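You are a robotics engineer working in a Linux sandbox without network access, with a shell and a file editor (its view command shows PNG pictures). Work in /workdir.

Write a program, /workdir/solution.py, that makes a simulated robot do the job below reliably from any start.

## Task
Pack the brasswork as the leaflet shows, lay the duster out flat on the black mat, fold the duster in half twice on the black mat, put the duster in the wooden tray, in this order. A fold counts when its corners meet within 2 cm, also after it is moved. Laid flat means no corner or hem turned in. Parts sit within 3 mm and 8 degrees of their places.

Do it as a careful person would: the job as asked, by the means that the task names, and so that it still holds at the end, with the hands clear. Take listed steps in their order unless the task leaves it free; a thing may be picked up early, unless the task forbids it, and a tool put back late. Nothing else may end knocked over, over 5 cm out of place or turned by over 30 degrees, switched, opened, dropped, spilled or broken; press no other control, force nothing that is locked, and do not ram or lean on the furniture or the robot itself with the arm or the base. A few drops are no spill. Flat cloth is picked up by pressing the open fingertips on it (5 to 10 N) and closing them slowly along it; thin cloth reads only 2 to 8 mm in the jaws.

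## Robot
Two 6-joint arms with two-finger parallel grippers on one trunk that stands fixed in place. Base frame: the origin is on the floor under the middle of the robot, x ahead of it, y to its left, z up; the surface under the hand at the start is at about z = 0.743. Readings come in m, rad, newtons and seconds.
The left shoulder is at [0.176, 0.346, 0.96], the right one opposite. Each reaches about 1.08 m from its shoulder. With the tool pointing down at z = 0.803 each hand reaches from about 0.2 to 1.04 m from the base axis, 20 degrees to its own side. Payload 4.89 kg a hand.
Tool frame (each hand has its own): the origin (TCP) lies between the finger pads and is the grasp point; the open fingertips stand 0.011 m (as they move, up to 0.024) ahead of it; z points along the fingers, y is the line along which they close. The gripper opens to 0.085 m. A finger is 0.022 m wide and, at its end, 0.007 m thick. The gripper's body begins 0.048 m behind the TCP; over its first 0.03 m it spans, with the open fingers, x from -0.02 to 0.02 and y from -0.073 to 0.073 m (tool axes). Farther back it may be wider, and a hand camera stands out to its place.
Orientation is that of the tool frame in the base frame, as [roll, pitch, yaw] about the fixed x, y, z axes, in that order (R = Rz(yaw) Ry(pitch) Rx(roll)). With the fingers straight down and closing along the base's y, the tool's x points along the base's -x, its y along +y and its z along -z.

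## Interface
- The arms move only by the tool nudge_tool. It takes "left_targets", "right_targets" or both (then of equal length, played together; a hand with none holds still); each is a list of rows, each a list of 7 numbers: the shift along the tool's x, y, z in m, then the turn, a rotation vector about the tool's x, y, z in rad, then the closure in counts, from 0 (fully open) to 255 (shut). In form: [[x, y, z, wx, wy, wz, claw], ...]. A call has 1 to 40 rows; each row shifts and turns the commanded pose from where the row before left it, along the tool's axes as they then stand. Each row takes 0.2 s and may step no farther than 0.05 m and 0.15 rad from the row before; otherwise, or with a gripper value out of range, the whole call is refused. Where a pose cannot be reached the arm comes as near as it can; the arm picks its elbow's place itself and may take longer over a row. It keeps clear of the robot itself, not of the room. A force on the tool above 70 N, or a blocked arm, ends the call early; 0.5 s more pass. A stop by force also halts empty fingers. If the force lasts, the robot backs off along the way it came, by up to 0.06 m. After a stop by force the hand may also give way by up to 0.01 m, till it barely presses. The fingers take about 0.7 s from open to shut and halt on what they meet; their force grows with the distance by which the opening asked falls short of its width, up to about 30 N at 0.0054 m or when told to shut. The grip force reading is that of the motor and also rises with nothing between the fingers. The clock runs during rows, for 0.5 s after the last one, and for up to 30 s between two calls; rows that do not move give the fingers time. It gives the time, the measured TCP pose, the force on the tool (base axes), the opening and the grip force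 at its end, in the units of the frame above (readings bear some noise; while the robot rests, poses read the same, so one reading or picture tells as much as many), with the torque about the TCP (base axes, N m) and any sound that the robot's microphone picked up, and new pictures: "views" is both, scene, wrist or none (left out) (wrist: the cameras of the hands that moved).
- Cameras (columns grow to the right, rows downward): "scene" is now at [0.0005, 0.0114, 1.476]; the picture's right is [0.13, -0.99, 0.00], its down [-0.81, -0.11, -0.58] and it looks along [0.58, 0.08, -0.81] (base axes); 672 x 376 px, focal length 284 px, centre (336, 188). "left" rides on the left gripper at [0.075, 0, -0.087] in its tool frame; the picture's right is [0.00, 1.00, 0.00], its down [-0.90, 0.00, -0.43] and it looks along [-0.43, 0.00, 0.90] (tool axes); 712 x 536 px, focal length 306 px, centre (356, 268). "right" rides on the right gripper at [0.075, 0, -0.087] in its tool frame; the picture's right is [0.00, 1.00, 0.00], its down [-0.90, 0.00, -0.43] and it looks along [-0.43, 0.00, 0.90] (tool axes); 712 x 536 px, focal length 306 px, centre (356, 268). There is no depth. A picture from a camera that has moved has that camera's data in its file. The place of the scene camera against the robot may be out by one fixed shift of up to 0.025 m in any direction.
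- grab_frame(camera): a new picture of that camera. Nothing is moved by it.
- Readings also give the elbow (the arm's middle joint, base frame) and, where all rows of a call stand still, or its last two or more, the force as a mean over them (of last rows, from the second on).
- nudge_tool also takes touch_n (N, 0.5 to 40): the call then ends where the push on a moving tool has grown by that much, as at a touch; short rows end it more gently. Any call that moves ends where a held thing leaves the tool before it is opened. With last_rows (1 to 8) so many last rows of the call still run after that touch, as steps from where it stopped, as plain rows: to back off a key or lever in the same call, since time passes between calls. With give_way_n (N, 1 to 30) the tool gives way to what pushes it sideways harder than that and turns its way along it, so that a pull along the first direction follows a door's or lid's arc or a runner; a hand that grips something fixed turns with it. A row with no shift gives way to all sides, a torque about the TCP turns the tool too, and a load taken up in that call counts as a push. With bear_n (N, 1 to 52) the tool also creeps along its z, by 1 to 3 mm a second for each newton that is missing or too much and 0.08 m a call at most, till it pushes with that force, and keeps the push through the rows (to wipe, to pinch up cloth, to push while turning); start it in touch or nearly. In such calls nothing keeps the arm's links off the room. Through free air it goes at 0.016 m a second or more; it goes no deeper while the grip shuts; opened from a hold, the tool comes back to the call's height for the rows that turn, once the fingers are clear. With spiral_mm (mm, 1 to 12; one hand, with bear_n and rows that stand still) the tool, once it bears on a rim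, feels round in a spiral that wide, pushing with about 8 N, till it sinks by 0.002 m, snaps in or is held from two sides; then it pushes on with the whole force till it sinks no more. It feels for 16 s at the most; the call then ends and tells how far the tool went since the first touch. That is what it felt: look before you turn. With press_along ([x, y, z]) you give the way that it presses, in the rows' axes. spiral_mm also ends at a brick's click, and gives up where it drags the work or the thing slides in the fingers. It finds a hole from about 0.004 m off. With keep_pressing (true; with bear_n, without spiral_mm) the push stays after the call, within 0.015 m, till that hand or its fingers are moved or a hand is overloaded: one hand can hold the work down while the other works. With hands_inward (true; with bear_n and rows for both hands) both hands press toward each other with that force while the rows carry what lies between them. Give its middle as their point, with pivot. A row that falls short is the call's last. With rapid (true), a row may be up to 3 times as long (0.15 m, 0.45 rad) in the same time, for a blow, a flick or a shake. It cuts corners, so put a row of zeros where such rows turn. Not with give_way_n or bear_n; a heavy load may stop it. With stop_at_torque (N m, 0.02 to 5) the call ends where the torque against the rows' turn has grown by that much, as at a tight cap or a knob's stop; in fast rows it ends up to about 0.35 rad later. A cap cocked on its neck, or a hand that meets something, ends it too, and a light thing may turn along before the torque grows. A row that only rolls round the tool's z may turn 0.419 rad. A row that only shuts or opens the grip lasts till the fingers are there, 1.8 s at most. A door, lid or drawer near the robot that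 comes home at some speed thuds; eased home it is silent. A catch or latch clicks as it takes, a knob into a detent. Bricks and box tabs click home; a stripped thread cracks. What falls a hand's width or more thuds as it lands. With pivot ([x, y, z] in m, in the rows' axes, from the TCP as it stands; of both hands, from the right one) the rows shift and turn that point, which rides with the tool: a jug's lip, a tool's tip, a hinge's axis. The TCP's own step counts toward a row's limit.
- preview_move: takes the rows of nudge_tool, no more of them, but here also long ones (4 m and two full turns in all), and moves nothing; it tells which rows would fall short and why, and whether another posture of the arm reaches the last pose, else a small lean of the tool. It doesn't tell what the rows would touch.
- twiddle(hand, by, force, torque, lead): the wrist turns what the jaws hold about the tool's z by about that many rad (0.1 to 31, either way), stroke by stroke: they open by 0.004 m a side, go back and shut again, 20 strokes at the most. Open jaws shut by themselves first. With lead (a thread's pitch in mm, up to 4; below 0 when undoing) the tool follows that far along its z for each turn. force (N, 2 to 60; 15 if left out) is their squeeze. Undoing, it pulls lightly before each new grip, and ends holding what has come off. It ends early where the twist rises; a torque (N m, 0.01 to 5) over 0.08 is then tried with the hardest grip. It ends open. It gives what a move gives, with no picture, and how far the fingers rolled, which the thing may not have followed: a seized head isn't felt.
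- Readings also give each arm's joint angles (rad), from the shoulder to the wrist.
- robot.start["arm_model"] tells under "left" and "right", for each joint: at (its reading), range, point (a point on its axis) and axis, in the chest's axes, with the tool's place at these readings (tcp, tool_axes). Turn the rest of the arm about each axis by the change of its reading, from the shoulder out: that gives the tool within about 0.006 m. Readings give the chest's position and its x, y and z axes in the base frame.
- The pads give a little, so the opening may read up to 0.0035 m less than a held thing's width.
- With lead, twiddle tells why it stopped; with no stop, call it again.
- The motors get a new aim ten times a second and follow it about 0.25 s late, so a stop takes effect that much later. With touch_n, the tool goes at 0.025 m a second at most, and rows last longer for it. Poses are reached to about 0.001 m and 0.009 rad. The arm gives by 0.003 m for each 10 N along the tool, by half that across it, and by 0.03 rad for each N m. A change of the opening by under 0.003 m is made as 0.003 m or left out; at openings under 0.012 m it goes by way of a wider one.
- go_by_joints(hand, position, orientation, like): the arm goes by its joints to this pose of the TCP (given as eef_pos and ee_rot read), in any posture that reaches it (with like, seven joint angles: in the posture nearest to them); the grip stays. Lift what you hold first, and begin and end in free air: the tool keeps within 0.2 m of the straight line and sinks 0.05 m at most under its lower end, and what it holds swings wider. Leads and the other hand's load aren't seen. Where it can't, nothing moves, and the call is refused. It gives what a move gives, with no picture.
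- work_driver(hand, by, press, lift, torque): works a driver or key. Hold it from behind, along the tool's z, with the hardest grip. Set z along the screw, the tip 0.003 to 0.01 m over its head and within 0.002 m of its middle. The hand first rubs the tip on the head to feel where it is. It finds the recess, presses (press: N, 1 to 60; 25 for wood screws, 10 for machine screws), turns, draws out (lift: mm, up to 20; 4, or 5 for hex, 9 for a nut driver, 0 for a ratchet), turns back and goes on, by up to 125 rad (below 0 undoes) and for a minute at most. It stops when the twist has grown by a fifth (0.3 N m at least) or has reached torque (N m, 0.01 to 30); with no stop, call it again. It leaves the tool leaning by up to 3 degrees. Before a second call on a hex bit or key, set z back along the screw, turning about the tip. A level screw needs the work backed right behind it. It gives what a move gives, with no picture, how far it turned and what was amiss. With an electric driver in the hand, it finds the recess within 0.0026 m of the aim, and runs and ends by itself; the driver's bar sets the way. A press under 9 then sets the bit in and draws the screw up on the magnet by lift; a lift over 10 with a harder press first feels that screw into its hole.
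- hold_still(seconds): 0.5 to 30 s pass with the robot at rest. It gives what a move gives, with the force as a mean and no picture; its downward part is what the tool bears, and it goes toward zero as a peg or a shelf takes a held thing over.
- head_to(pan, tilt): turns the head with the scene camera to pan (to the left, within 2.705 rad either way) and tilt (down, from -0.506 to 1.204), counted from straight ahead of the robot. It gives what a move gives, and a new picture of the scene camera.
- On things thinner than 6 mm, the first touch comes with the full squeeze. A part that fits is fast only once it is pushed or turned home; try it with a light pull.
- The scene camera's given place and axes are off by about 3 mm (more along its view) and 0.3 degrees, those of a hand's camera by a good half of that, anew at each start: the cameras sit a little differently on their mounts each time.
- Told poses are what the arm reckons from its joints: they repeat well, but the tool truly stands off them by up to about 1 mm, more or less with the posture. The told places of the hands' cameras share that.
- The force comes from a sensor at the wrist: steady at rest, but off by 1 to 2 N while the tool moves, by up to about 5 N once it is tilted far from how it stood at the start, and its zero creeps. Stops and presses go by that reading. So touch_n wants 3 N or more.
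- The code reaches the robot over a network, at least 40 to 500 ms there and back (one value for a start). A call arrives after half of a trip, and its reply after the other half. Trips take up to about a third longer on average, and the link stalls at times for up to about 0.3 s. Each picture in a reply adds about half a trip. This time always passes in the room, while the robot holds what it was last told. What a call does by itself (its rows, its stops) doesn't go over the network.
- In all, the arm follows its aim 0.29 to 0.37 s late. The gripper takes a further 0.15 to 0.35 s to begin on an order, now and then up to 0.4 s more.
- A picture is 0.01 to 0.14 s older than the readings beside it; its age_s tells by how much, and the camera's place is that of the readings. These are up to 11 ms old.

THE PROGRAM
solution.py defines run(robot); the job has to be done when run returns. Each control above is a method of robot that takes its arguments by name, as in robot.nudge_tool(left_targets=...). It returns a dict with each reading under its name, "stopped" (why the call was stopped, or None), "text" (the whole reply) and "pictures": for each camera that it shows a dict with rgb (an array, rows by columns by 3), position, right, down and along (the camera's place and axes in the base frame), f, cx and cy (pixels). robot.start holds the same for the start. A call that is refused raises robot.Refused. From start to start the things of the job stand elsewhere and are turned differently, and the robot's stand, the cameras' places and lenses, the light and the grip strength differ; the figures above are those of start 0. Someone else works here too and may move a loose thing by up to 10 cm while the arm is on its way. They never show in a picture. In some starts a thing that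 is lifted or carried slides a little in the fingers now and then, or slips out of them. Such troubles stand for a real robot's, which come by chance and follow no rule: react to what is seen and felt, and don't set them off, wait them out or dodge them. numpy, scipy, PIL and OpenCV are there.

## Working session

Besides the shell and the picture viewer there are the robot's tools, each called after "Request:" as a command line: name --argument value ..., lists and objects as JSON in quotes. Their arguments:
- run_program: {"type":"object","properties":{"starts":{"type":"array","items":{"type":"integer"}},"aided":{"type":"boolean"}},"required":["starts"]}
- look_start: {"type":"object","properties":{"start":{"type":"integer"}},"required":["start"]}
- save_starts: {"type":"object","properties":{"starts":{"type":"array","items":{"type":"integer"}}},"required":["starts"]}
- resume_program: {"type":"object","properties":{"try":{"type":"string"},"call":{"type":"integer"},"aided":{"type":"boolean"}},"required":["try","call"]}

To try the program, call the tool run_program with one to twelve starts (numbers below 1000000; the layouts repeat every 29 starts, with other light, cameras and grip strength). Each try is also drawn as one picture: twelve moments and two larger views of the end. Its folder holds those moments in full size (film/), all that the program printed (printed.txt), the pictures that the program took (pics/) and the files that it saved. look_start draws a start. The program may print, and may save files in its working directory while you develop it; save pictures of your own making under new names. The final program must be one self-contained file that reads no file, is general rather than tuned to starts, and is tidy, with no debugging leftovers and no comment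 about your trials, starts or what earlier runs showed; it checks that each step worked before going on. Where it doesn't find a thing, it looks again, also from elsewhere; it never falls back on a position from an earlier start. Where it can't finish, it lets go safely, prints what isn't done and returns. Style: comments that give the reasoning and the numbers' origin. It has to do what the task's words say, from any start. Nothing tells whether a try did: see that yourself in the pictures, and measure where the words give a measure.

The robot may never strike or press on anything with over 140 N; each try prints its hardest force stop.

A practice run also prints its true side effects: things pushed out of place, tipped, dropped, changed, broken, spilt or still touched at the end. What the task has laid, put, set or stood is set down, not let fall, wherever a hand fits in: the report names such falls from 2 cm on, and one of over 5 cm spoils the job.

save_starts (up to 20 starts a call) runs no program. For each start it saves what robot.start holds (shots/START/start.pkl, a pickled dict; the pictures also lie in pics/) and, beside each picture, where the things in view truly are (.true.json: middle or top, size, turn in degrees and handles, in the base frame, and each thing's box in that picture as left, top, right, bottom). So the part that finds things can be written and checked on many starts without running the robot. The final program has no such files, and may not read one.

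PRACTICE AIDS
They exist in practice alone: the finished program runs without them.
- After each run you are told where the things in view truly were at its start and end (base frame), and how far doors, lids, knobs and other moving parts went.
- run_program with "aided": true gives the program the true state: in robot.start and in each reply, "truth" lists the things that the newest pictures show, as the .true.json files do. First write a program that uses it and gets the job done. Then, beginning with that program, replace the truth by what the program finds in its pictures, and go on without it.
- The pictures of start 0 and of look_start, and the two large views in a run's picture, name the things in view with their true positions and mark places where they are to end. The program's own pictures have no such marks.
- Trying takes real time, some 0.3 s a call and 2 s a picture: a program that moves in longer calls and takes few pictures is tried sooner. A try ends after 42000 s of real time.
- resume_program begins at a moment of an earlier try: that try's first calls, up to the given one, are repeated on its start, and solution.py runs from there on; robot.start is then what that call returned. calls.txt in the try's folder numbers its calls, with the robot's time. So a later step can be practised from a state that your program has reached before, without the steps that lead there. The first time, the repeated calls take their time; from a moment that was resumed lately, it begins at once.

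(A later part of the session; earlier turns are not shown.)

```bash
cd /workdir; cat src/c_shapes.py
```

```text
# --------------------------------------------------------------- finding the brasswork by its shape
# A thing is a list of convex pieces, each of one stuff. It is found by painting it into the
# picture and moving it till the painted stuffs agree best with the colours there.

ANY, BRASS, COPPER, GREY, WOOD, HOLE, BENCH, DARK, BROWN = range(9)
RING = toward(np.linspace(0, 2 * np.pi, 24, endpoint=False)).T
SQUARE = np.array([[1, 1], [-1, 1], [-1, -1], [1, -1]])
UPRIGHT, LYING, UPTURNED = 1, 0, -1


def piece(stuff, section, *levels):
    """A cross-section scaled through (height, size) levels, in millimetres; it rests on its first level."""
    points = np.vstack([np.c_[section * size, np.full(len(section), height)] for height, size in levels])
    return stuff, points / 1000, UP, levels[0][0] / 1000


def lens(stuff, radius, back, front):
    """A disc on the lamp's +x face, 32 mm up."""
    points = np.vstack([np.c_[np.full(len(RING), x), RING * radius + [0, 32]] for x in (back, front)])
    return stuff, points / 1000, np.array([1.0, 0.0, 0.0]), back / 1000


@dataclass(eq=False)
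class Kind:
    name: str
    pieces: list
    height: float
    radius: float  # of the circle round its widest place
    width: float   # where the jaws take it
    tips: float    # the fingertips' height over its foot, so that they stay over the block's top


# Profiles measured in close-ups from the wrist camera; the origin is the middle of the foot.
# They begin 1 or 2 mm up, because the lowest rim mirrors the bench and doesn't show as metal.
LAMP = Kind("engine lamp", [
    piece(BRASS, SQUARE, (2, 15.8), (44, 15.8)), lens(BRASS, 11.5, 16, 19), lens(GREY, 7.5, 19, 19),
    piece(BRASS, RING, (44, 10), (57, 9)), piece(COPPER, RING, (57, 12.2), (59, 12), (63, 8.5), (66, 2))],
    height=0.066, radius=0.023, width=0.032, tips=0.025)
VALVE = Kind("safety valve", [
    piece(COPPER, RING, (1, 18.6), (7.5, 18.6)), piece(COPPER, RING, (7.5, 10), (39, 9.3)),
    piece(BRASS, RING, (39, 9.3), (56, 15.5), (58, 15.5)), piece(GREY, RING, (58, 11.2))],
    height=0.058, radius=0.019, width=0.031, tips=0.036)
CUP = Kind("grease cup", [
    piece(BRASS, RING, (2, 13), (28, 13)), piece(COPPER, RING, (28, 14.3), (34.5, 14.3))],
    height=0.036, radius=0.015, width=0.029, tips=0.021)
WHISTLE = Kind("whistle", [
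    piece(BRASS, RING, (2, 10), (17, 10), (21, 9)), piece(BRASS, RING, (21, 5), (30, 5)),
    piece(BRASS, RING, (30, 9), (66.5, 9)), piece(BRASS, RING, (66.5, 3), (73.5, 3), (75, 1.5))],
    height=0.075, radius=0.010, width=0.018, tips=0.040)

# The leaflet's steps in their order: the kind, the socket's place in the block and its half width
# (mm; x runs from the row of small round sockets to the lamps' row). The lenses face the round row.
PACKING = [(LAMP, (28, 60), 17), (LAMP, (28, -60), 17), (VALVE, (28, 0), 20),
           (CUP, (-30, 60), 14), (CUP, (-30, -60), 14), (WHISTLE, (-30, 0), 11)]
BLOCK_HALF = np.array([0.060, 0.095])
BLOCK_TOP = 0.764
SOCKET_DEPTH = 0.016
BLOCK = Kind("carrying block", [
    piece(ANY, SQUARE * BLOCK_HALF, (0, 1000), (24, 1000)), piece(WOOD, SQUARE * BLOCK_HALF, (24, 995))]
    + [piece(HOLE, (SQUARE if kind is LAMP else RING) * half + place, (24, 1)) for kind, place, half in PACKING],
    height=0.024, radius=0.113, width=0.12, tips=0.0)
MAT_HALF = np.array([0.210, 0.280])
MAT = Kind("black mat", [piece(DARK, SQUARE * MAT_HALF, (3, 1000))], height=0.003, radius=0.35, width=0.42, tips=0.0)
TRAY_HALF = np.array([0.125, 0.125])
TRAY = Kind("wooden tray", [piece(BROWN, SQUARE * TRAY_HALF, (0, 1000), (28, 1000))],
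            height=0.028, radius=0.177, width=0.25, tips=0.0)


@dataclass(eq=False)
class Thing:
    kind: Kind
    foot: np.ndarray
    rotation: Rotation
    match: float = 0.0  # how well the picture agreed with it, from -1 to 1
    sunk: float = 0.0   # how much of it a socket hides

    @classmethod
    def about(cls, kind, middle, rotation):
        return cls(kind, middle - rotation.apply(UP * kind.height / 2), rotation)

    @property
    def yaw(self):
        return bearing(self.rotation.apply([1, 0, 0]))

    @property
    def axis(self):
        return self.rotation.apply(UP)

    @property
    def posture(self):
        return round(self.axis[2])

    @property
    def middle(self):
        return self.foot + self.axis * self.kind.height / 2

    @property
    def ground(self):
        """The height of what it rests on."""
        return self.middle[2] - (self.kind.width if self.posture == LYING else self.kind.height) / 2

    def moved(self, shift, turn=(0, 0, 0)):
        """Shifted, and turned about its middle."""
        return replace(self.about(self.kind, self.middle + shift, Rotation.from_rotvec(turn) * self.rotation), sunk=self.sunk)

    def outlines(self, view):
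        """(stuff, pixels) of its pieces, the hidden ones first."""
        matrix = self.rotation.as_matrix()
        eye = (view.eye - self.foot) @ matrix
        order = []
        for stuff, points, normal, level in self.kind.pieces:
            order.insert(len(order) if eye @ normal > level else 0,
                         (stuff, view.project(np.maximum(points, [-1, -1, self.sunk]) @ matrix.T + self.foot)))
        return order


def paint(view, things, image, corner=0.0, zoom=1, only=None):
    """Paints the things' stuffs (or only this one value) into a window of the picture."""
    for thing in things:
        for stuff, pixels in thing.outlines(view):
            sixteenths = np.round(np.clip((pixels - corner) * zoom - 0.5, -5000, 5000) * 16).astype(np.int32)
            cv2.fillConvexPoly(image, cv2.convexHull(sixteenths), stuff if only is None else only, cv2.LINE_8, 4)
    return image


def silhouette(view, things, grow=0):
    mask = paint(view, things, np.zeros(view.light.shape, np.uint8), only=1)
    return cv2.dilate(mask, np.ones((2 * grow + 1,) * 2, np.uint8)) > 0


def evidence(view, block=None):
    """For each stuff, how well each pixel agrees with it, from -1 to 1."""
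    glare = ramp(view.light, 0.25, 0.45)
    metal = np.maximum(ramp(view.warm, 0.1, 0.5), glare * ramp(view.warm, 0.0, 0.2))
    coppery = ramp(view.red / np.maximum(view.warm, 0.1), 0.24, 0.40)  # brass to 0.27, copper from 0.37
    # A top that mirrors the light burns out and loses its hue; unlike the floor, it is a small island.
    burnt = ramp(view.rgb[..., 0], 205, 230) * ramp(view.rgb[..., 1], 180, 205) * (1 - ramp(view.warm, 0.45, 0.7))
    _, islands, stats, _ = cv2.connectedComponentsWithStats(((view.light > 0.2) & (view.green < 0.5)).astype(np.uint8))
    burnt *= (stats[:, cv2.CC_STAT_AREA] < (0.05 * view.focal / (view.eye[2] - BLOCK_TOP)) ** 2)[islands]
    metal = np.maximum(metal, burnt)
    brass, copper = np.maximum(1 - 0.6 * coppery, 0.9 * burnt), np.maximum(0.4 + 0.6 * coppery, 0.9 * burnt)
    if block is not None:  # in front of the brown block a thing has to be yellow or bright to count
        plain = np.maximum(ramp(-view.blue, 0.35, 0.55) * (1 - coppery), ramp(view.warm, 0.4, 0.6) * ramp(view.light, -0.3, 0))
        metal = np.where(silhouette(view, [block], 1), np.maximum(plain, burnt), metal)
    grey = 1 - ramp(np.hypot(view.red, view.blue), 0.1, 0.3)
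    # A socket shows its blue felt, or its dark wall.
    hole = np.maximum(ramp(-view.warm, 0.1, 0.3), ramp(-(view.light + view.red), 0.4, 0.8)) * (1 - view.green)
    wood = np.maximum(ramp(view.warm, 0.02, 0.15), glare) * (1 - hole) * (1 - view.green)
    dark, brown = grey * (1 - ramp(view.light, 0.05, 0.3)), ramp(view.red, 0.0, 0.1) * (1 - glare)
    shares = [np.full_like(metal, 0.5), metal * brass, metal * copper, grey, wood, hole]
    # The duster may lie over the bench, the mat and the tray: where it does, nothing is known of them.
    shares += [share + view.yellow * (0.5 - share) for share in (view.green, dark, brown)]
    return 2 * np.array(shares, np.float32) - 1


class Matcher:
    """Scores things against one window of a picture, enlarged for sub-pixel edges."""

    def __init__(self, view, layers, thing, margin, zoom):
        pixels = np.vstack([pixels for _, pixels in thing.outlines(view)])
        margin = margin * view.focal / np.linalg.norm(thing.middle - view.eye)
        size = np.array(layers.shape[:0:-1])
        self.corner = np.clip(pixels.min(0) - margin, 0, size - 2).astype(int)
        end = np.clip(pixels.max(0) + margin, self.corner + 2, size).astype(int)
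        window = layers[:, self.corner[1]:end[1], self.corner[0]:end[0]]
        self.layers = np.array([cv2.resize(layer, None, fx=zoom, fy=zoom) for layer in window])
        self.view, self.zoom = view, zoom

    def score(self, *things):
        """The summed agreement, and the area that it was summed over, in pixels."""
        stuffs = paint(self.view, things, np.zeros(self.layers.shape[1:], np.uint8), self.corner, self.zoom).ravel()
        painted = np.flatnonzero(stuffs)
        total = self.layers.reshape(len(self.layers), -1)[stuffs[painted], painted].sum()
        return total / self.zoom ** 2, len(painted) / self.zoom ** 2

    def fit(self, thing, shifts, turns=(), rounds=2, carried=lambda thing: []):
        """Moves the thing along these steps and about these turns to its best place: (score, thing)."""
        ways = np.array([[*shift, 0, 0, 0] for shift in shifts] + [[0, 0, 0, *turn] for turn in turns])

        def placed(amounts):
            return thing.moved(*np.split(amounts @ ways, 2))

        def cost(amounts):
            other = placed(amounts)
            return -self.score(other, *carried(other))[0]
        best = placed(search(cost, np.zeros(len(ways)), np.ones(len(ways)), rounds))
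        total, area = self.score(best, *carried(best))
        best.match = total / max(area, 1)
        return total, best


LEVEL = np.eye(3)[:2]


def seat(block, index):
    """The part of this step of the leaflet, as it sits in the block."""
    kind, place, _ = PACKING[index]
    foot = block.foot + block.rotation.apply(at(np.array(place) / 1000, BLOCK.height - SOCKET_DEPTH))
    return Thing(kind, foot, block.rotation * spin(np.pi), sunk=SOCKET_DEPTH)


def find_flat(view, kind, yaws):
    """The block, the mat or the tray anywhere in the picture, by its top in a border of bench; or None."""
    layers = evidence(view)
    layers[DARK, FINGER_ROW:] = 0  # the fingers are as dark as the mat
    chart = Chart(view.point([view.centre[0], FINGER_ROW / 2], BENCH_Z), 0.7, 0.003 + kind.radius / 100)
    pattern = Chart((0, 0), kind.radius + 0.03, chart.cell)
    points = chart.points(BENCH_Z + kind.height)
    plans = {stuff: view.sample(layers[stuff], points) for stuff in {BENCH, *(p[0] for p in kind.pieces)} - {ANY}}
    best = (-np.inf, None)
    for yaw in yaws:
        stuffs = np.zeros((pattern.size,) * 2, np.uint8)
        for stuff, corners, _, _ in kind.pieces:
            cells = np.round(pattern.index(spin(yaw).apply(corners))[:, ::-1]).astype(np.int32)
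            cv2.fillConvexPoly(stuffs, cv2.convexHull(cells), stuff)
        away = cv2.distanceTransform((stuffs == 0).astype(np.uint8), cv2.DIST_L2, 3) * chart.cell
        stuffs[(away > 0.005) & (away < 0.022)] = BENCH
        score = sum(cv2.matchTemplate(plan, (stuffs == stuff).astype(np.float32), cv2.TM_CCORR) for stuff, plan in plans.items())
        peak = np.unravel_index(score.argmax(), score.shape)
        if score[peak] > best[0]:
            best = (score[peak], Thing(kind, at(chart.place(np.array(peak) + pattern.size // 2), BENCH_Z), spin(yaw)))
    matcher = Matcher(view, layers, best[1], 0.02, 1)
    turns = (0, np.pi) if kind is BLOCK else (0,)
    _, thing = max((matcher.fit(best[1].moved(0, UP * turn), 0.004 * LEVEL, [0.04 * UP]) for turn in turns),
                   key=lambda fit: fit[0])
    return thing if thing.match > 0.45 else None


def find_block(view):
    return find_flat(view, BLOCK, np.radians(np.arange(-180, 180, 10)))


def fit_part(view, layers, guess, step, zoom, any_yaw=False):
    """The part near the guess and in its posture: (score, part). A lamp's lens is tried on all four faces."""
    matcher = Matcher(view, layers, guess, 0.008 + 3 * step, zoom)
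    if guess.kind is not LAMP:
        return matcher.fit(guess, step * LEVEL, [0.15 * UP] if guess.posture == LYING else [])
    turns = np.radians([0, 30, 60]) if any_yaw else [0]
    _, box = max((matcher.fit(guess.moved(0, UP * turn), step * LEVEL, [0.15 * UP], rounds=1) for turn in turns),
                 key=lambda fit: fit[0])
    return max((matcher.fit(box.moved(0, box.axis * quarter * np.pi / 2), 0.001 * LEVEL, [0.04 * UP]) for quarter in range(4)),
               key=lambda fit: fit[0])


def lying(kind, xy, ground, direction):
    return Thing.about(kind, at(xy, ground + kind.width / 2), spin(direction) * Rotation.from_euler("y", np.pi / 2))


def explain(view, layers, pixel, ground):
    """The part, in any posture, that best explains the metal round this pixel. ground(xy) is the height
    of the bench, the mat or the block there."""
    fits = []
    for kind in (LAMP, VALVE, CUP, WHISTLE):
        for share in (0.25, 0.8):
            level = ground(view.point(pixel, BLOCK_TOP + 0.01)[:2])
            middle = at(view.point(pixel, level + share * kind.height), level + kind.height / 2)
            # The lamp and the whistle have round heads and can't stand on them.
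            for turn in (0, np.pi) if kind in (VALVE, CUP) else (0,):
                guess = Thing.about(kind, middle, Rotation.from_euler("x", turn))
                fits.append(fit_part(view, layers, guess, 0.004, 2, any_yaw=True))
        xy = view.point(pixel, level + kind.width / 2)[:2]
        guesses = [lying(kind, xy + along * kind.height * toward(direction), level, direction)
                   for direction in np.radians(np.arange(0, 360, 20)) for along in (-0.25, 0, 0.25)]
        matcher = Matcher(view, layers, guesses[1], kind.height, 1)
        guesses.sort(key=lambda guess: -matcher.score(guess)[0])
        reverse = next(guess for guess in guesses if guess.axis @ guesses[0].axis < -0.7)
        fits += [fit_part(view, layers, guess, 0.003, 2) for guess in (guesses[0], reverse)]
    # Parts seldom fall over, so another posture than upright has to explain clearly more.
    _, part = max(fits, key=lambda fit: fit[0] * (1 if fit[1].posture == UPRIGHT else FALLEN_ODDS))
    level = ground(part.middle[:2])
    return fit_part(view, layers, part.moved((level - part.ground) / (part.middle - view.eye)[2] * (part.middle - view.eye)), 0.002, 3)[1]


FALLEN_ODDS = 0.85


def find_parts(view, block, mat, packed, ground):
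    """The loose parts in the picture: each patch of metal is explained by the best shape."""
    layers = evidence(view, block)
    known = silhouette(view, packed, 2)
    layers[:, known] = np.minimum(layers[:, known], 0)
    # A seed is a small patch of metal amid the bench, the mat or the block: that leaves out
    # the leaflet's drawings, the tray and the duster.
    size = view.focal * 0.012 / (view.eye[2] - BENCH_Z)
    metal = np.maximum(layers[BRASS], layers[COPPER]) > 0.3
    bare = np.maximum(view.green, silhouette(view, [block, mat]) & ~metal)
    duster = cv2.dilate((cv2.blur(view.yellow, (int(5 * size),) * 2) > 0.9).astype(np.uint8), np.ones((int(10 * size),) * 2))
    seeds = metal & (cv2.blur(bare, (int(7 * size),) * 2) > 0.2) & (duster == 0)
    seeds[FINGER_ROW:] = False
    parts = []
    for _ in range(14):
        density = cv2.GaussianBlur(seeds.astype(np.float32), (0, 0), size / 2)
        row, column = np.unravel_index(density.argmax(), density.shape)
        if density[row, column] < 0.45:
            break
        part = explain(view, layers, [column, row], ground)
        seeds = cv2.circle(seeds.astype(np.uint8), (int(column), int(row)), int(size), 0, -1) > 0
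        border = silhouette(view, [part], 6) & ~silhouette(view, [part], 2)
        whole = not (border[[0, -1]].any() or border[:, [0, -1]].any())
        if part.match > 0.5 and whole and bare[border].mean() > 0.4:
            parts.append(part)
            known = silhouette(view, [part], 1)
            layers[:, known] = np.minimum(layers[:, known], 0)
            seeds &= ~silhouette(view, [part], 3)
    return parts
```

```bash
cd /workdir; cat src/d_brass.py
```

```text
# ----------------------------------------------------------------------- packing the brasswork

CLEAR_Z = 0.865  # with the TCP this high the fingertips pass over every part, loose or packed
SURVEY_Z = 1.09  # from here one picture takes in the block and the parts, and the hand clears the leaflet
LOOKOUTS = [(0.55, 0.50), (0.68, 0.45), (0.45, 0.55), (0.60, 0.25), (0.60, 0.70), (0.60, 0.05)]


def finger_room(part, yaw, others):
    """The least distance from the open fingers, round this part, to the other parts."""
    half = part.kind.width / 2 + 0.007
    # (half width, from, to along the closing line, height over the tips): the pads, then the knuckles.
    boxes = [(0.011, half, half + 0.013, 0.0), (0.020, 0.0, half + 0.035, 0.032)]
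    room = 0.02
    for other in others:
        x, y, _ = np.abs(spin(-yaw).apply(other.foot - part.foot))
        for width, near, far, over in boxes:
            if other.foot[2] + other.kind.height > part.foot[2] + part.kind.tips + over - 0.003:
                distance = np.hypot(max(x - width, 0), max(near - y, y - far, 0))
                room = min(room, distance - other.kind.radius)
    return room


class Packer:
    """The left hand puts the six parts into the block, in the leaflet's order."""

    def __init__(self, arms):
        self.arms = arms
        self.block = None
        self.loose = []
        self.filled = set()
        self.surveys = 0

    def packed(self, block=None):
        return [seat(block or self.block, index) for index in sorted(self.filled)]

    def pack(self):
        self.locate_block()
        self.calibrate()
        for _ in range(4 * len(PACKING)):
            todo = [index for index in range(len(PACKING)) if index not in self.filled]
            if not todo:
                self.inspect()
                if len(self.filled) == len(PACKING):
                    return
                continue
            held = self.pick(PACKING[todo[0]][0])
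            if held is not None and self.insert(held, todo[0]):
                self.filled.add(todo[0])
        raise Trouble("the parts would not all go into the block")

    # Looking

    def look_from(self, xy, yaw=0.0):
        self.arms.claw[LEFT] = 0
        self.arms.travel(LEFT, at(xy, SURVEY_Z), down(yaw, -0.25), CLEAR_Z, rest=1)
        return self.arms.look(LEFT)

    def locate_block(self):
        for xy in LOOKOUTS:
            self.block = find_block(self.look_from(xy))
            if self.block is not None:
                return
        raise Trouble("the carrying block is not to be seen")

    def refit_block(self, view, hidden=(), depth=False):
        """The block near its known place in this picture; with depth, also along the line of sight."""
        layers = evidence(view)
        layers[:, silhouette(view, hidden, 3)] = 0
        steps = np.vstack([LEVEL, unit(self.block.middle - view.eye)]) if depth else LEVEL
        return Matcher(view, layers, self.block, 0.012, 2).fit(self.block, 0.002 * steps, [0.01 * UP], carried=self.packed)[1]

    def calibrate(self):
        """Finds how the camera is off on its mount. The sockets leave a millimetre of play, the camera
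        may be out by two; but its error turns with the wrist, and the block stays where it is."""
        for _ in range(3):
            sums, seen, blocks = [], [], []
            self.arms.camera_error[LEFT] = np.zeros(3)
            for yaw in (-1.5, 0.0, 1.5):
                # With the TCP 45 mm past the block's middle, no finger hides a socket.
                self.arms.travel(LEFT, at(self.block.foot[:2] + 0.045 * toward(yaw), 0.875), down(yaw), CLEAR_Z, rest=2)
                blocks.append(self.refit_block(self.arms.look(LEFT), depth=True))
                sums.append(np.c_[np.eye(3)[:, :2], -self.arms.rotation(LEFT).as_matrix()])
                seen.append(blocks[-1].foot - BENCH_Z * UP)
            answer = np.linalg.lstsq(np.vstack(sums), np.hstack(seen), rcond=None)[0]
            misfit = np.abs(np.vstack(sums) @ answer - np.hstack(seen)).max()
            if misfit < 0.0015 and min(block.match for block in blocks) > 0.7:
                self.arms.camera_error[LEFT] = answer[2:]
                self.block = Thing(BLOCK, at(answer, BENCH_Z), Rotation.concatenate([b.rotation for b in blocks]).mean())
                return
            self.locate_block()
        raise Trouble("the carrying block could not be measured")

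    def survey(self):
        """Looks for the loose parts, from another side each time: glare and hidden places change with it."""
        offsets = [(0.0, 0.06), (-0.06, 0.0), (0.07, 0.12), (0.0, -0.15), (-0.05, 0.18), (0.12, -0.05)]
        view = self.look_from(self.block.foot[:2] + offsets[self.surveys % len(offsets)])
        self.surveys += 1
        if self.refit_block(view).match < 0.5:
            self.block = find_block(view) or self.block
        self.loose = find_parts(view, self.block, self.packed())

    def inspect(self):
        """Strikes from the list of filled sockets each one whose part isn't seen sitting in it."""
        doubted = set(self.filled)
        for side in (0.0, 0.5, -0.5):
            yaw = self.block.yaw + side
            self.arms.claw[LEFT] = 0
            self.arms.travel(LEFT, at(self.block.foot[:2] + 0.03 * toward(yaw), 0.93), down(yaw), CLEAR_Z, rest=2)
            view = self.arms.look(LEFT)
            self.block = self.refit_block(view)
            layers = evidence(view, self.block)
            for index in sorted(doubted):
                wanted = seat(self.block, index)
                _, part = fit_part(view, layers, wanted, 0.002, 2)
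                turned = part.kind is LAMP and abs(wrap(part.yaw - wanted.yaw)) > np.radians(8)
                if part.match > 0.3 and np.linalg.norm(part.foot - wanted.foot) < 0.003 and not turned:
                    doubted.discard(index)
            if not doubted:
                break
        self.filled -= doubted

    # Picking

    def grasp_yaw(self, part):
        if part.kind is LAMP:  # by its plain sides, the lens toward the camera
            return reachable_yaw(LEFT, part.foot, part.yaw + np.pi)
        others = [other for other in self.loose if other is not part] + self.packed()
        return max(self.block.yaw + np.linspace(-np.pi / 2, np.pi / 2, 25),
                   key=lambda yaw: finger_room(part, yaw, others) - 0.003 * abs(yaw - self.block.yaw))

    def close_look(self, part):
        """Stands the hand over the part, ready to grasp, and measures the part from there; or None."""
        self.arms.claw[LEFT] = closure(part.kind.width + 0.014)
        for _ in range(4):
            yaw = self.grasp_yaw(part)
            self.arms.travel(LEFT, at(part.foot, 0.85), down(yaw), CLEAR_Z, rest=2)
            view = self.arms.look(LEFT)
            layers = evidence(view, self.block)
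            _, seen = max((fit_part(view, layers, Thing(kind, part.foot, part.rotation), 0.003, 3)
                           for kind in (LAMP, VALVE, CUP, WHISTLE)), key=lambda fit: fit[0])
            if seen.kind is not part.kind or seen.match < 0.55:
                return None
            moved = np.linalg.norm(seen.foot - part.foot)
            part.foot, part.rotation = seen.foot, seen.rotation
            if moved < 0.008 and abs(wrap(self.grasp_yaw(part) - yaw)) < 0.3:
                return part
        return None

    def pick(self, kind):
        """Takes a part of this kind; returns it in the tool's frame, or None if that failed."""
        arms = self.arms
        for _ in range(7):
            choice = [part for part in self.loose if part.kind is kind]
            if choice:
                break
            self.survey()
        else:
            raise Trouble(f"no loose {kind.name} is to be seen")
        part = max(choice, key=lambda p: finger_room(p, self.grasp_yaw(p), [o for o in self.loose if o is not p]))
        if self.close_look(part) is None:
            self.loose = []
            return None
        rotation = down(self.grasp_yaw(part))
        grasp = part.foot + (kind.tips + tip_length(kind.width)) * UP
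        arms.go(LEFT, grasp + (kind.height - kind.tips + 0.008) * UP, rotation)
        if arms.go(LEFT, grasp, rotation, step=0.01, rest=1, touch_n=8) is None:
            arms.grip([LEFT], kind.width - 0.003, rows=3)
            arms.grip([LEFT], 0.0)
            if abs(arms.gap(LEFT) - kind.width + 0.001) < 0.004:
                self.loose.remove(part)
                return self.in_tool(self.centred(part))
        self.let_go(kind)
        self.loose = []
        return None

    def centred(self, part):
        """The part as the closing jaws have left it: midway between them, a lamp square to them."""
        rotation = self.arms.rotation(LEFT)
        across = rotation.apply([0, 1, 0])
        pads = part.foot + (part.kind.tips + 0.012) * UP
        foot = part.foot - across * ((pads - self.arms.position(LEFT)) @ across)
        return Thing(part.kind, foot, spin(bearing(rotation.apply([1, 0, 0]))))

    def in_tool(self, part):
        back = self.arms.rotation(LEFT).inv()
        return Thing(part.kind, back.apply(part.foot - self.arms.position(LEFT)), back * part.rotation)

    def in_room(self, held):
        rotation = self.arms.rotation(LEFT)
        return Thing(held.kind, self.arms.position(LEFT) + rotation.apply(held.foot), rotation * held.rotation)

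    def let_go(self, kind):
        self.arms.grip([LEFT], kind.width + 0.010, rows=2)
        self.arms.go(LEFT, at(self.arms.position(LEFT), CLEAR_Z), step=0.03)

    # Inserting

    def pose_for(self, held, foot, rotation):
        """The tool's pose that gives the held part this one."""
        tool = rotation * held.rotation.inv()
        return foot - tool.apply(held.foot), tool

    def carry_height(self, start, end):
        """The lowest level for the foot that clears the block and every part near the straight way."""
        height = BLOCK_TOP + 0.022  # from here the camera still sees the socket under the part
        way = (end - start.foot)[:2]
        for other in self.loose + self.packed():
            offset = (other.foot - start.foot)[:2]
            nearest = np.clip(offset @ way / max(way @ way, 1e-9), 0, 1) * way
            passing = np.linalg.norm(offset - nearest) - other.kind.radius
            top = other.foot[2] + other.kind.height + 0.008
            if passing < start.kind.radius + 0.008:
                height = max(height, top)
            elif passing < start.kind.width / 2 + 0.040:  # only the fingers sweep so far
                height = max(height, top - start.kind.tips)
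        return height

    def held_look(self, view, held):
        """The held part as the picture shows it; it may have slid or swung between the pads."""
        part = self.in_room(held)
        x, y, z = self.arms.rotation(LEFT).as_matrix().T
        matcher = Matcher(view, evidence(view, self.block), part, 0.02, 2)
        return matcher.fit(part, [0.002 * x, 0.003 * unit(part.middle - view.eye)], [0.04 * y])[1]

    def insert(self, held, index):
        arms = self.arms
        target = seat(self.block, index)
        part = self.in_room(held)
        height = self.carry_height(part, target.foot)
        hover = self.pose_for(held, at(target.foot, BLOCK_TOP + 0.022), target.rotation)
        arms.go(LEFT, arms.position(LEFT) + (height - part.foot[2]) * UP, step=0.025)
        arms.travel(LEFT, *hover, hover[0][2] + height - BLOCK_TOP - 0.022, step=0.035, rest=2)
        view = arms.look(LEFT)
        seen = self.held_look(view, held)
        block = self.refit_block(view, [seen])
        rim = at(target.foot, BLOCK_TOP + 0.003)
        arms.go(LEFT, *self.pose_for(held, rim, target.rotation), step=0.01, rest=2)
        for _ in range(3):
            miss = (rim - self.in_room(held).foot) * [1, 1, 0]
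            if np.linalg.norm(miss) < 0.0003:
                break
            arms.shift({LEFT: miss}, rest=1)
        arms.shift({LEFT: -(SOCKET_DEPTH + 0.012) * UP}, step=0.004, touch_n=5)
        if self.in_room(held).foot[2] > BLOCK_TOP - 0.006:
            arms.grip([LEFT], 0.0, rows=3, bear_n=8, spiral_mm=4)
        seated = self.in_room(held).foot[2] < BLOCK_TOP - 0.006
        self.let_go(held.kind)
        return seated
```

```bash
cd /workdir; cat src/e_outline.py; cat src/f_duster.py | head -250
```

```text
# ------------------------------------------------------------------------- seeing the duster

SIDE = 0.38          # of the open duster
CLOTH_Z = MAT_Z + 0.002
NEAR_LEFT, NEAR_RIGHT, FAR_RIGHT, FAR_LEFT = range(4)
DIAGONALS = np.array([[-1, 1], [-1, -1], [1, -1], [1, 1]])


def turned(xy, angle):
    return np.asarray(xy) @ spin(angle).as_matrix()[:2, :2].T


def beyond(thing, half, xy):
    """How far points lie outside a rectangular thing, seen from above; negative inside it."""
    return (np.abs(turned(xy - thing.foot[:2], -thing.yaw)) - half).max(-1)


class Outline:
    """The largest patch of yellow in a picture, as it lies on the bench."""

    def __init__(self, view):
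        self.view = view
        self.chart = Chart(view.point([view.centre[0], FINGER_ROW / 2], CLOTH_Z), 0.6, 0.0015)
        red, green, blue = np.moveaxis(view.rgb.astype(np.float32), -1, 0)
        yellow = (np.minimum(red, green) - blue) * (cv2.dilate(view.yellow, np.ones((3, 3))) > 0.5)
        plan = view.sample(cv2.GaussianBlur(yellow, (0, 0), 0.7), self.chart.points(CLOTH_Z))
        # A blurred edge lies where the colour is half as strong as within.
        level = 0.5 * np.median(plan[plan > 40]) if (plan > 40).any() else np.inf
        mask = cv2.morphologyEx((plan > level).astype(np.uint8), cv2.MORPH_OPEN, np.ones((3, 3)))
        contours, _ = cv2.findContours(mask, cv2.RETR_EXTERNAL, cv2.CHAIN_APPROX_NONE)
        contour = max(contours, key=cv2.contourArea, default=np.zeros((1, 1, 2), np.int32))
        self.mask = cv2.drawContours(np.zeros_like(mask), [contour], -1, 1, -1)
        self.area = self.mask.sum() * self.chart.cell ** 2
        self.points = self.chart.place(contour[:, 0, ::-1])
        self.whole = view.shows(np.c_[self.points, np.full(len(self.points), CLOTH_Z)])
        rough = wrap(np.radians(cv2.minAreaRect(self.points.astype(np.float32))[2]), np.pi / 2)
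        self.corners = np.array([self.corner(unit(way)) for way in turned(DIAGONALS, rough)])
        self.centre = self.corners.mean(0)
        near_left, near_right, far_right, far_left = self.corners
        across = near_left + far_left - near_right - far_right
        self.yaw = bearing(far_left + far_right - near_left - near_right + [across[1], -across[0]])

    def corner(self, way):
        """The outline's tip in this direction; blur has rounded about 2 mm off it."""
        reach = self.points @ way
        tip = self.points[reach > reach.max() - 0.002].mean(0)
        return tip + way * (reach.max() + 0.002 - tip @ way)

    def edge(self, through, way):
        """Where the line through this point, going this way, last leaves the duster."""
        offset = self.points - through
        aside = np.abs(offset @ [-way[1], way[0]])
        return through + way * (offset @ way)[aside <= max(aside.min(), 0.004)].max()

    def depth(self, points):
        """How far inside the outline these points lie."""
        contour = self.points.astype(np.float32)
        return np.array([cv2.pointPolygonTest(contour, (float(x), float(y)), True) for x, y in points])


# ----------------------------------------------------------------------- handling the duster

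PRESS_N = 7        # within the 5 to 10 N at which the fingertips hold cloth
OVER_Z = 0.84      # with the TCP this high the fingertips pass over the tray and a rumpled duster
LAYER = 0.0017     # what a layer of cloth measures under a fingertip
STILL = [0] * 6
INNER, OUTER = 1, -1
# The left, near, far and right edge, each by its ends for the left hand and for the right.
EDGES = [[NEAR_LEFT, FAR_LEFT], [NEAR_LEFT, NEAR_RIGHT], [FAR_LEFT, FAR_RIGHT], [NEAR_RIGHT, FAR_RIGHT]]
P = dict(release=0.035, arc=0.085, short=(0.003, 0.004), carry=0.11, high=0.006, tab=(0.035, 0.043, 0.055), force=12, iron=7, slidegap=0.012, along=(0.07, 0.06),
         right=0.018, eased={1: 0.013, 2: 0.017, 4: 0.013}, extra={1: 0, 2: 0.0, 4: 0.0}, drag=4, inset=0.028,
         twist=False, stretch=0.0, endrows=8, cap=0.25, arc2=0.11)


def fingertip(rotation, gap, side):
    """From the TCP to the lowest corner of one pad's end; side is -1 or 1 along the tool's y."""
    low = np.clip(-rotation.apply([1, 0, 0])[2] / 0.1, -1, 1)
    return rotation.apply([0.011 * low, side * gap / 2, tip_length(gap)])


@dataclass
class Hold:
    """A hand's hold on an edge: one finger pins the cloth, and the other sweeps the edge up to it."""
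    hand: str
    pin: np.ndarray     # where the inner finger stands
    inward: np.ndarray  # from the edge into the cloth
    pitch: float        # keeps two hands' wrists apart

    def pose(self, tip, gap, lean, finger=INNER):
        """The tool's pose with this finger's tip at tip and the wrist leaning inward by lean."""
        middle = heading(self.hand, self.pin)
        yaw = middle + wrap(bearing(self.inward) + np.pi / 2 - middle, np.pi)
        rotation = Rotation.from_rotvec(np.cross(UP, at(self.inward, 0)) * lean) * down(yaw, self.pitch)
        side = finger * np.sign(rotation.apply([0, 1, 0])[:2] @ self.inward)
        return at(tip - rotation.apply([0, side * gap / 2, tip_length(gap)]), tip[2] - fingertip(rotation, gap, side)[2]), rotation


class Duster:
    """Both hands lay the duster on the mat and fold it; the right one takes it to the tray."""

    def __init__(self, arms):
        self.arms = arms
        self.mat = None
        self.tray = None

    # Looking

    def parked(self, hand):
        side = 0.40 if hand == LEFT else -0.44
        return at([max(self.mat.foot[0] - 0.05, 0.5), self.mat.foot[1] + side], 1.0), down()

    def stand(self, hand, position, rotation):
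        """Brings the open hand to this pose and the other one out of its way; returns whether it could."""
        goals = {own: (position, rotation) if own == hand else self.parked(own)
                 for own in ((LEFT, RIGHT) if self.mat else (hand,))}
        self.arms.claw[hand] = 0
        return self.arms.withdraw(goals, CLEAR_Z) is None

    def look_at(self, hand, xy, half):
        """A picture that takes in half on either side of xy along x."""
        for pitch in (0.15, -0.1, -0.3):  # the later ones keep the arm farther from the body
            # Over the fingers, an upright hand's camera sees from 0.27 rad behind to 0.58 ahead of straight down.
            near, far = np.tan(pitch + np.array([-0.27, 0.58]))
            rotation = down(0, pitch)
            position = at(xy, CLOTH_Z) + half / (far - near) * np.array([-near - far, 0, 2.04]) - rotation.apply(CAMERA)
            while spare_reach(hand, position, rotation) < 0.015 and np.linalg.norm(position[:2] - ARM_AXIS[hand]) > 0.6:
                position += [-0.003, 0.01 * np.sign(ARM_AXIS[hand][1] - position[1]), 0]
            if spare_reach(hand, position, rotation) > 0.015 and self.stand(hand, position, rotation):
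                break
        return self.arms.look(hand)

    def look_close(self, xy, outward):
        """A close picture of a corner from outside it, from where each layer's edge shows as a dark line."""
        for pitch, hand in product((0.1, -0.15), (LEFT, RIGHT) if xy[1] > self.mat.foot[1] - 0.27 else (RIGHT,)):
            position, rotation = at(xy - 0.01 * outward, MAT_Z + 0.065), down(bearing(-outward), pitch)
            if spare_reach(hand, position, rotation) > 0.03 and self.stand(hand, position, rotation):
                return self.arms.look(hand)
        raise Trouble("no hand gets over the duster's corner")

    def locate(self, hand, kind, half, places):
        """Finds the mat or the tray from one of these places, and measures it from where all of it shows."""
        yaws = np.radians(np.arange(-40, 41, 5))
        for xy in places:
            for _ in range(2):
                view = self.look_at(hand, xy, half[0] + 0.04)
                thing = find_flat(view, kind, yaws)
                if thing is None:
                    break
                if thing.match > 0.6 and view.shows(thing.foot + thing.rotation.apply(np.c_[SQUARE * (half + 0.01), np.zeros(4)])):
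                    return thing
                xy = thing.foot
        raise Trouble(f"the {kind.name} is not to be seen")

    def see(self, xy, half):
        """The duster's whole outline, looked for round xy first."""
        places = [self.mat.foot[:2] + offset for offset in ([0, 0], [0.2, -0.4], [0, -0.4], [0.2, 0])]
        for _ in range(7):
            hand = LEFT if xy[1] > self.mat.foot[1] - 0.12 else RIGHT
            outline = Outline(self.look_at(hand, xy, half))
            found = outline.area > 0.1 * SIDE ** 2
            if found and outline.whole:
                return outline
            if not found and not places:
                break
            xy, half = outline.centre if found else places.pop(0), min(half + 0.04, 0.28)
        raise Trouble("the duster is not to be seen")

    # Sliding it with shut fingertips

    def has_room(self, hand, position, rotation):
        """In reach, and with the gripper's knuckles clear of the leaflet behind the mat's left part."""
        knuckles = position - 0.08 * rotation.apply(UP) - self.mat.foot
        return spare_reach(hand, position, rotation) > 0.012 and (knuckles[0] < 0.19 or knuckles[1] < 0.035)

    def leanings(self, tracks, z):
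        """Ways to hold shut fingers along {hand: points}, the best first: (tilt, {hand: poses}).
        Upright or leading fingertips chatter, so the wrist leans ahead as far as the reach allows."""
        ways = []
        for tilt in (0.45, 0.6, 0.3):
            choices = []
            for hand, track in tracks.items():
                choices.append([])
                for yaw in heading(hand, track[0]) + np.linspace(-2.5, 2.5, 13):
                    rotation = down(yaw, tilt)
                    poses = [(at(xy, z) - fingertip(rotation, 0.0, 0), rotation) for xy in track]
                    if all(self.has_room(hand, *pose) for pose in poses):
                        wrists = np.array([position - 0.242 * rotation.apply(UP) for position, _ in poses])
                        leading = max(toward(yaw) @ unit(track[-1] - track[0]), -0.6)
                        choices[-1].append((leading + 0.1 * abs(yaw - heading(hand, track[0])), wrists, poses))
            for own in product(*choices):
                apart = np.linalg.norm(own[0][1] - own[-1][1], axis=1).min() if len(own) > 1 else 1.0
                cost = sum(choice[0] for choice in own) + 2 * abs(tilt - 0.48) + 20 * max(0.27 - apart, 0)
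                ways.append((cost, tilt, {hand: choice[2] for hand, choice in zip(tracks, own)}))
        return [way[1:] for way in sorted(ways, key=lambda way: way[0])]

    def slide(self, tracks, layers=1, force=PRESS_N, step=0.02):
        """Presses each hand's fingertips on the cloth and draws them along {hand: points}.
        Returns False if the arms can't get there."""
        arms = self.arms
        aside = {hand: self.parked(hand) for hand in (LEFT, RIGHT) if hand not in tracks}
        if aside:
            arms.withdraw(aside, CLEAR_Z)
        for tilt, poses in self.leanings(tracks, MAT_Z + layers * LAYER)[:24:3]:
            over = {hand: [(at(own[0][0], OVER_Z), own[0][1]), (own[0][0] + 0.008 * UP, None)] for hand, own in poses.items()}
            if arms.can({hand: over[hand] + own + [(at(own[-1][0], OVER_Z), None)] for hand, own in poses.items()}):
                break
        else:
            return False
        arms.claw.update({hand: closure(P['slidegap']) for hand in tracks})
        # The last millimetres slowly: the arm's mass makes a hard knock of a quick touch.
        if not arms.move(over) and not arms.move({hand: own[:1] for hand, own in poses.items()}, step=0.002):
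            bear = dict(bear_n=force, press_along=[float(v) for v in down(0, tilt).inv().apply(-UP)])
            arms.send({hand: [STILL + [arms.claw[hand]]] * 3 for hand in tracks}, **bear)
            arms.move({hand: [(at(position, arms.position(hand)[2]), None) for position, _ in own[1:]]
                       for hand, own in poses.items()}, step=step, **bear)
        arms.move({hand: [(at(arms.position(hand), OVER_Z), None)] for hand in tracks})
        return True

    def next_leg(self, outline, goal):
        """Where the duster goes next, and its leading corners (for the left hand and for the right).
        Cloth slides off the tray's rim but crumples against it. So it goes straight to the left
        till it is past the tray, then forward between the tray and the leaflet."""
        tray_back, tray_side = self.tray.foot[:2] + turned(SQUARE * TRAY_HALF, self.tray.yaw).max(0)
        lane = max(tray_side + 0.005 + SIDE / 2, self.mat.foot[1] - 0.11)
        if outline.corners[NEAR_RIGHT, 1] < tray_side - 0.015:
            near = outline.corners[EDGES[1], 0]
            return np.array([np.clip(tray_back + 0.03, near.mean(), near.max()) + SIDE / 2, lane]), EDGES[0]
        if outline.centre[0] > goal[0] + 0.05:
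            return np.array([goal[0], max(lane, min(outline.centre[1], goal[1]))]), EDGES[1]
        return goal, max(EDGES, key=lambda edge: DIAGONALS[edge].sum(0) @ (goal - outline.centre))

    def tow(self, outline, goal, edge):
        """Draws the duster toward goal by this edge, for as far as the fingers can go at once.
        Returns where its middle should then be."""
        shares = np.linspace(0, 1, 41)
        length = np.linalg.norm(goal - outline.centre) + abs(outline.yaw) * SIDE / 2

        def way(point):  # it is turned square over the first two thirds of the way
            offset = np.exp(-1j * outline.yaw * np.minimum(1.5 * shares, 1)) * complex(*(point - outline.centre))
            return outline.centre + np.outer(shares, goal - outline.centre) + np.c_[offset.real, offset.imag]

        def free(hand, track):
            # A pressing finger jams against the mat's 3 mm edge, so one that starts beside it stays there.
            beside = beyond(self.mat, MAT_HALF, track)
            return (((beside[0] < -0.008) | (beside > 0.02)) & (beyond(self.tray, TRAY_HALF, track) > 0.03)
                    & (np.linalg.norm(track - ARM_AXIS[hand], axis=1) < 1.02))
        start, end = outline.corners[edge]
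        outward = unit(start + end - 2 * outline.centre)
        spots = [(along, abs(inset - 0.025), outline.edge(start + along / SIDE * (end - start), outward) - inset * outward)
                 for along, inset in product(np.arange(0.025, SIDE - 0.02, 0.015), (0.014, 0.028))]
        choices = {LEFT: [], RIGHT: []}
        for (along, cost, spot), hand in product(spots, choices):
            share = shares[max(np.argmin(np.r_[free(hand, way(spot)), False]) - 1, 0)]
            # A leading corner that overhangs its finger by much catches on the mat and rolls under.
            if share * length > min(0.06, 0.7 * length) and (hand == RIGHT or along < 0.06):
                choices[hand].append((share, along, cost, way(spot)))
        # Two fingers near the corners keep the edge taut. One alone serves for a short way only.
        plans = [(min(left[0], right[0]), {LEFT: left, RIGHT: right}, left[1] + SIDE - right[1] + left[2] + right[2])
                 for left, right in product(*choices.values()) if right[1] - left[1] > 0.11]
        plans += [(min(left[0], 0.09 / length), {LEFT: left}, left[1] + left[2]) for left in choices[LEFT]]
        plans.sort(key=lambda plan: 1.2 * plan[2] - plan[0] * (length + 0.1))
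        for count in (2, 1):
            for share, hands, _ in [plan for plan in plans if len(plan[1]) == count][:41:8]:
                stops = np.linspace(0, 40 * share, 4).round().astype(int)
                if self.slide({hand: own[3][stops] for hand, own in hands.items()}):
                    return way(outline.centre)[stops[-1]]
        # No finger gets at the first corner. Drawn along its other diagonal, the duster lets it trail
        # out; drawn from nearer the edge's middle, it also turns toward square.
        shift = (0.07 + max(beyond(self.mat, MAT_HALF, start), 0) / 2) * unit(end - outline.centre)
        wanted = SIDE * np.clip(0.8 - outline.yaw, 0.5, 0.8)
        for _, _, spot in sorted(spots[1::2], key=lambda spot: abs(spot[0] - wanted)):
            track = spot + np.outer(shares, shift)
            if free(RIGHT, track).all() and self.slide({RIGHT: track[::20]}):
                return outline.centre + shift
        raise Trouble("the duster lies where the hands can't draw it")

    @staticmethod
    def short_corner(outline):
        """The corner that is out of square with the other three, and the way to its proper place."""
        corners, ideal = outline.corners, DIAGONALS * SIDE / 2
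        places = []
        for k in range(4):
            rest = np.arange(4) != k
            a, b = ideal[rest] - ideal[rest].mean(0), corners[rest] - corners[rest].mean(0)
            angle = np.arctan2((a[:, 0] * b[:, 1] - a[:, 1] * b[:, 0]).sum(), (a * b).sum())
            place = corners[rest].mean(0) + turned(ideal[k] - ideal[rest].mean(0), angle)
            places.append((np.linalg.norm(turned(a, angle) - b), k, place - corners[k]))
        return min(places, key=lambda place: place[0])[1:]

    @staticmethod
    def flat(outline):
        """A hem or corner turned in, or a pleat, shortens a side and takes from the area."""
        sides = np.linalg.norm(outline.corners - np.roll(outline.corners, 1, 0), axis=1)
        return sides.min() > SIDE - 0.012 and outline.area > 0.965 * SIDE ** 2

    def smooth(self, outline, inward):
        """Pulls out a pleat by the ends of the short side. Where two sides are short, a corner is turned
        in: one that lies on top comes out when drawn outward, one that lies under when drawn inward."""
        lengths = np.array([np.linalg.norm(np.subtract(*outline.corners[edge])) for edge in EDGES])
        spots = outline.corners - 0.025 * np.array([unit(corner - outline.centre) for corner in outline.corners])
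        if np.sort(lengths)[1] > SIDE - 0.014:
            left, right = spots[EDGES[lengths.argmin()]]
            way = unit(left - right) * (SIDE + 0.004 - lengths.min()) / 2
            self.slide({LEFT: [left, left + way], RIGHT: [right, right - way]}, step=0.005)
        else:
            index, missing = self.short_corner(outline)
            track = [spots[index], spots[index] + missing * (-1.5 if inward else 1)]
            self.slide({LEFT if index in (NEAR_LEFT, FAR_LEFT) else RIGHT: track}, step=0.01)
```

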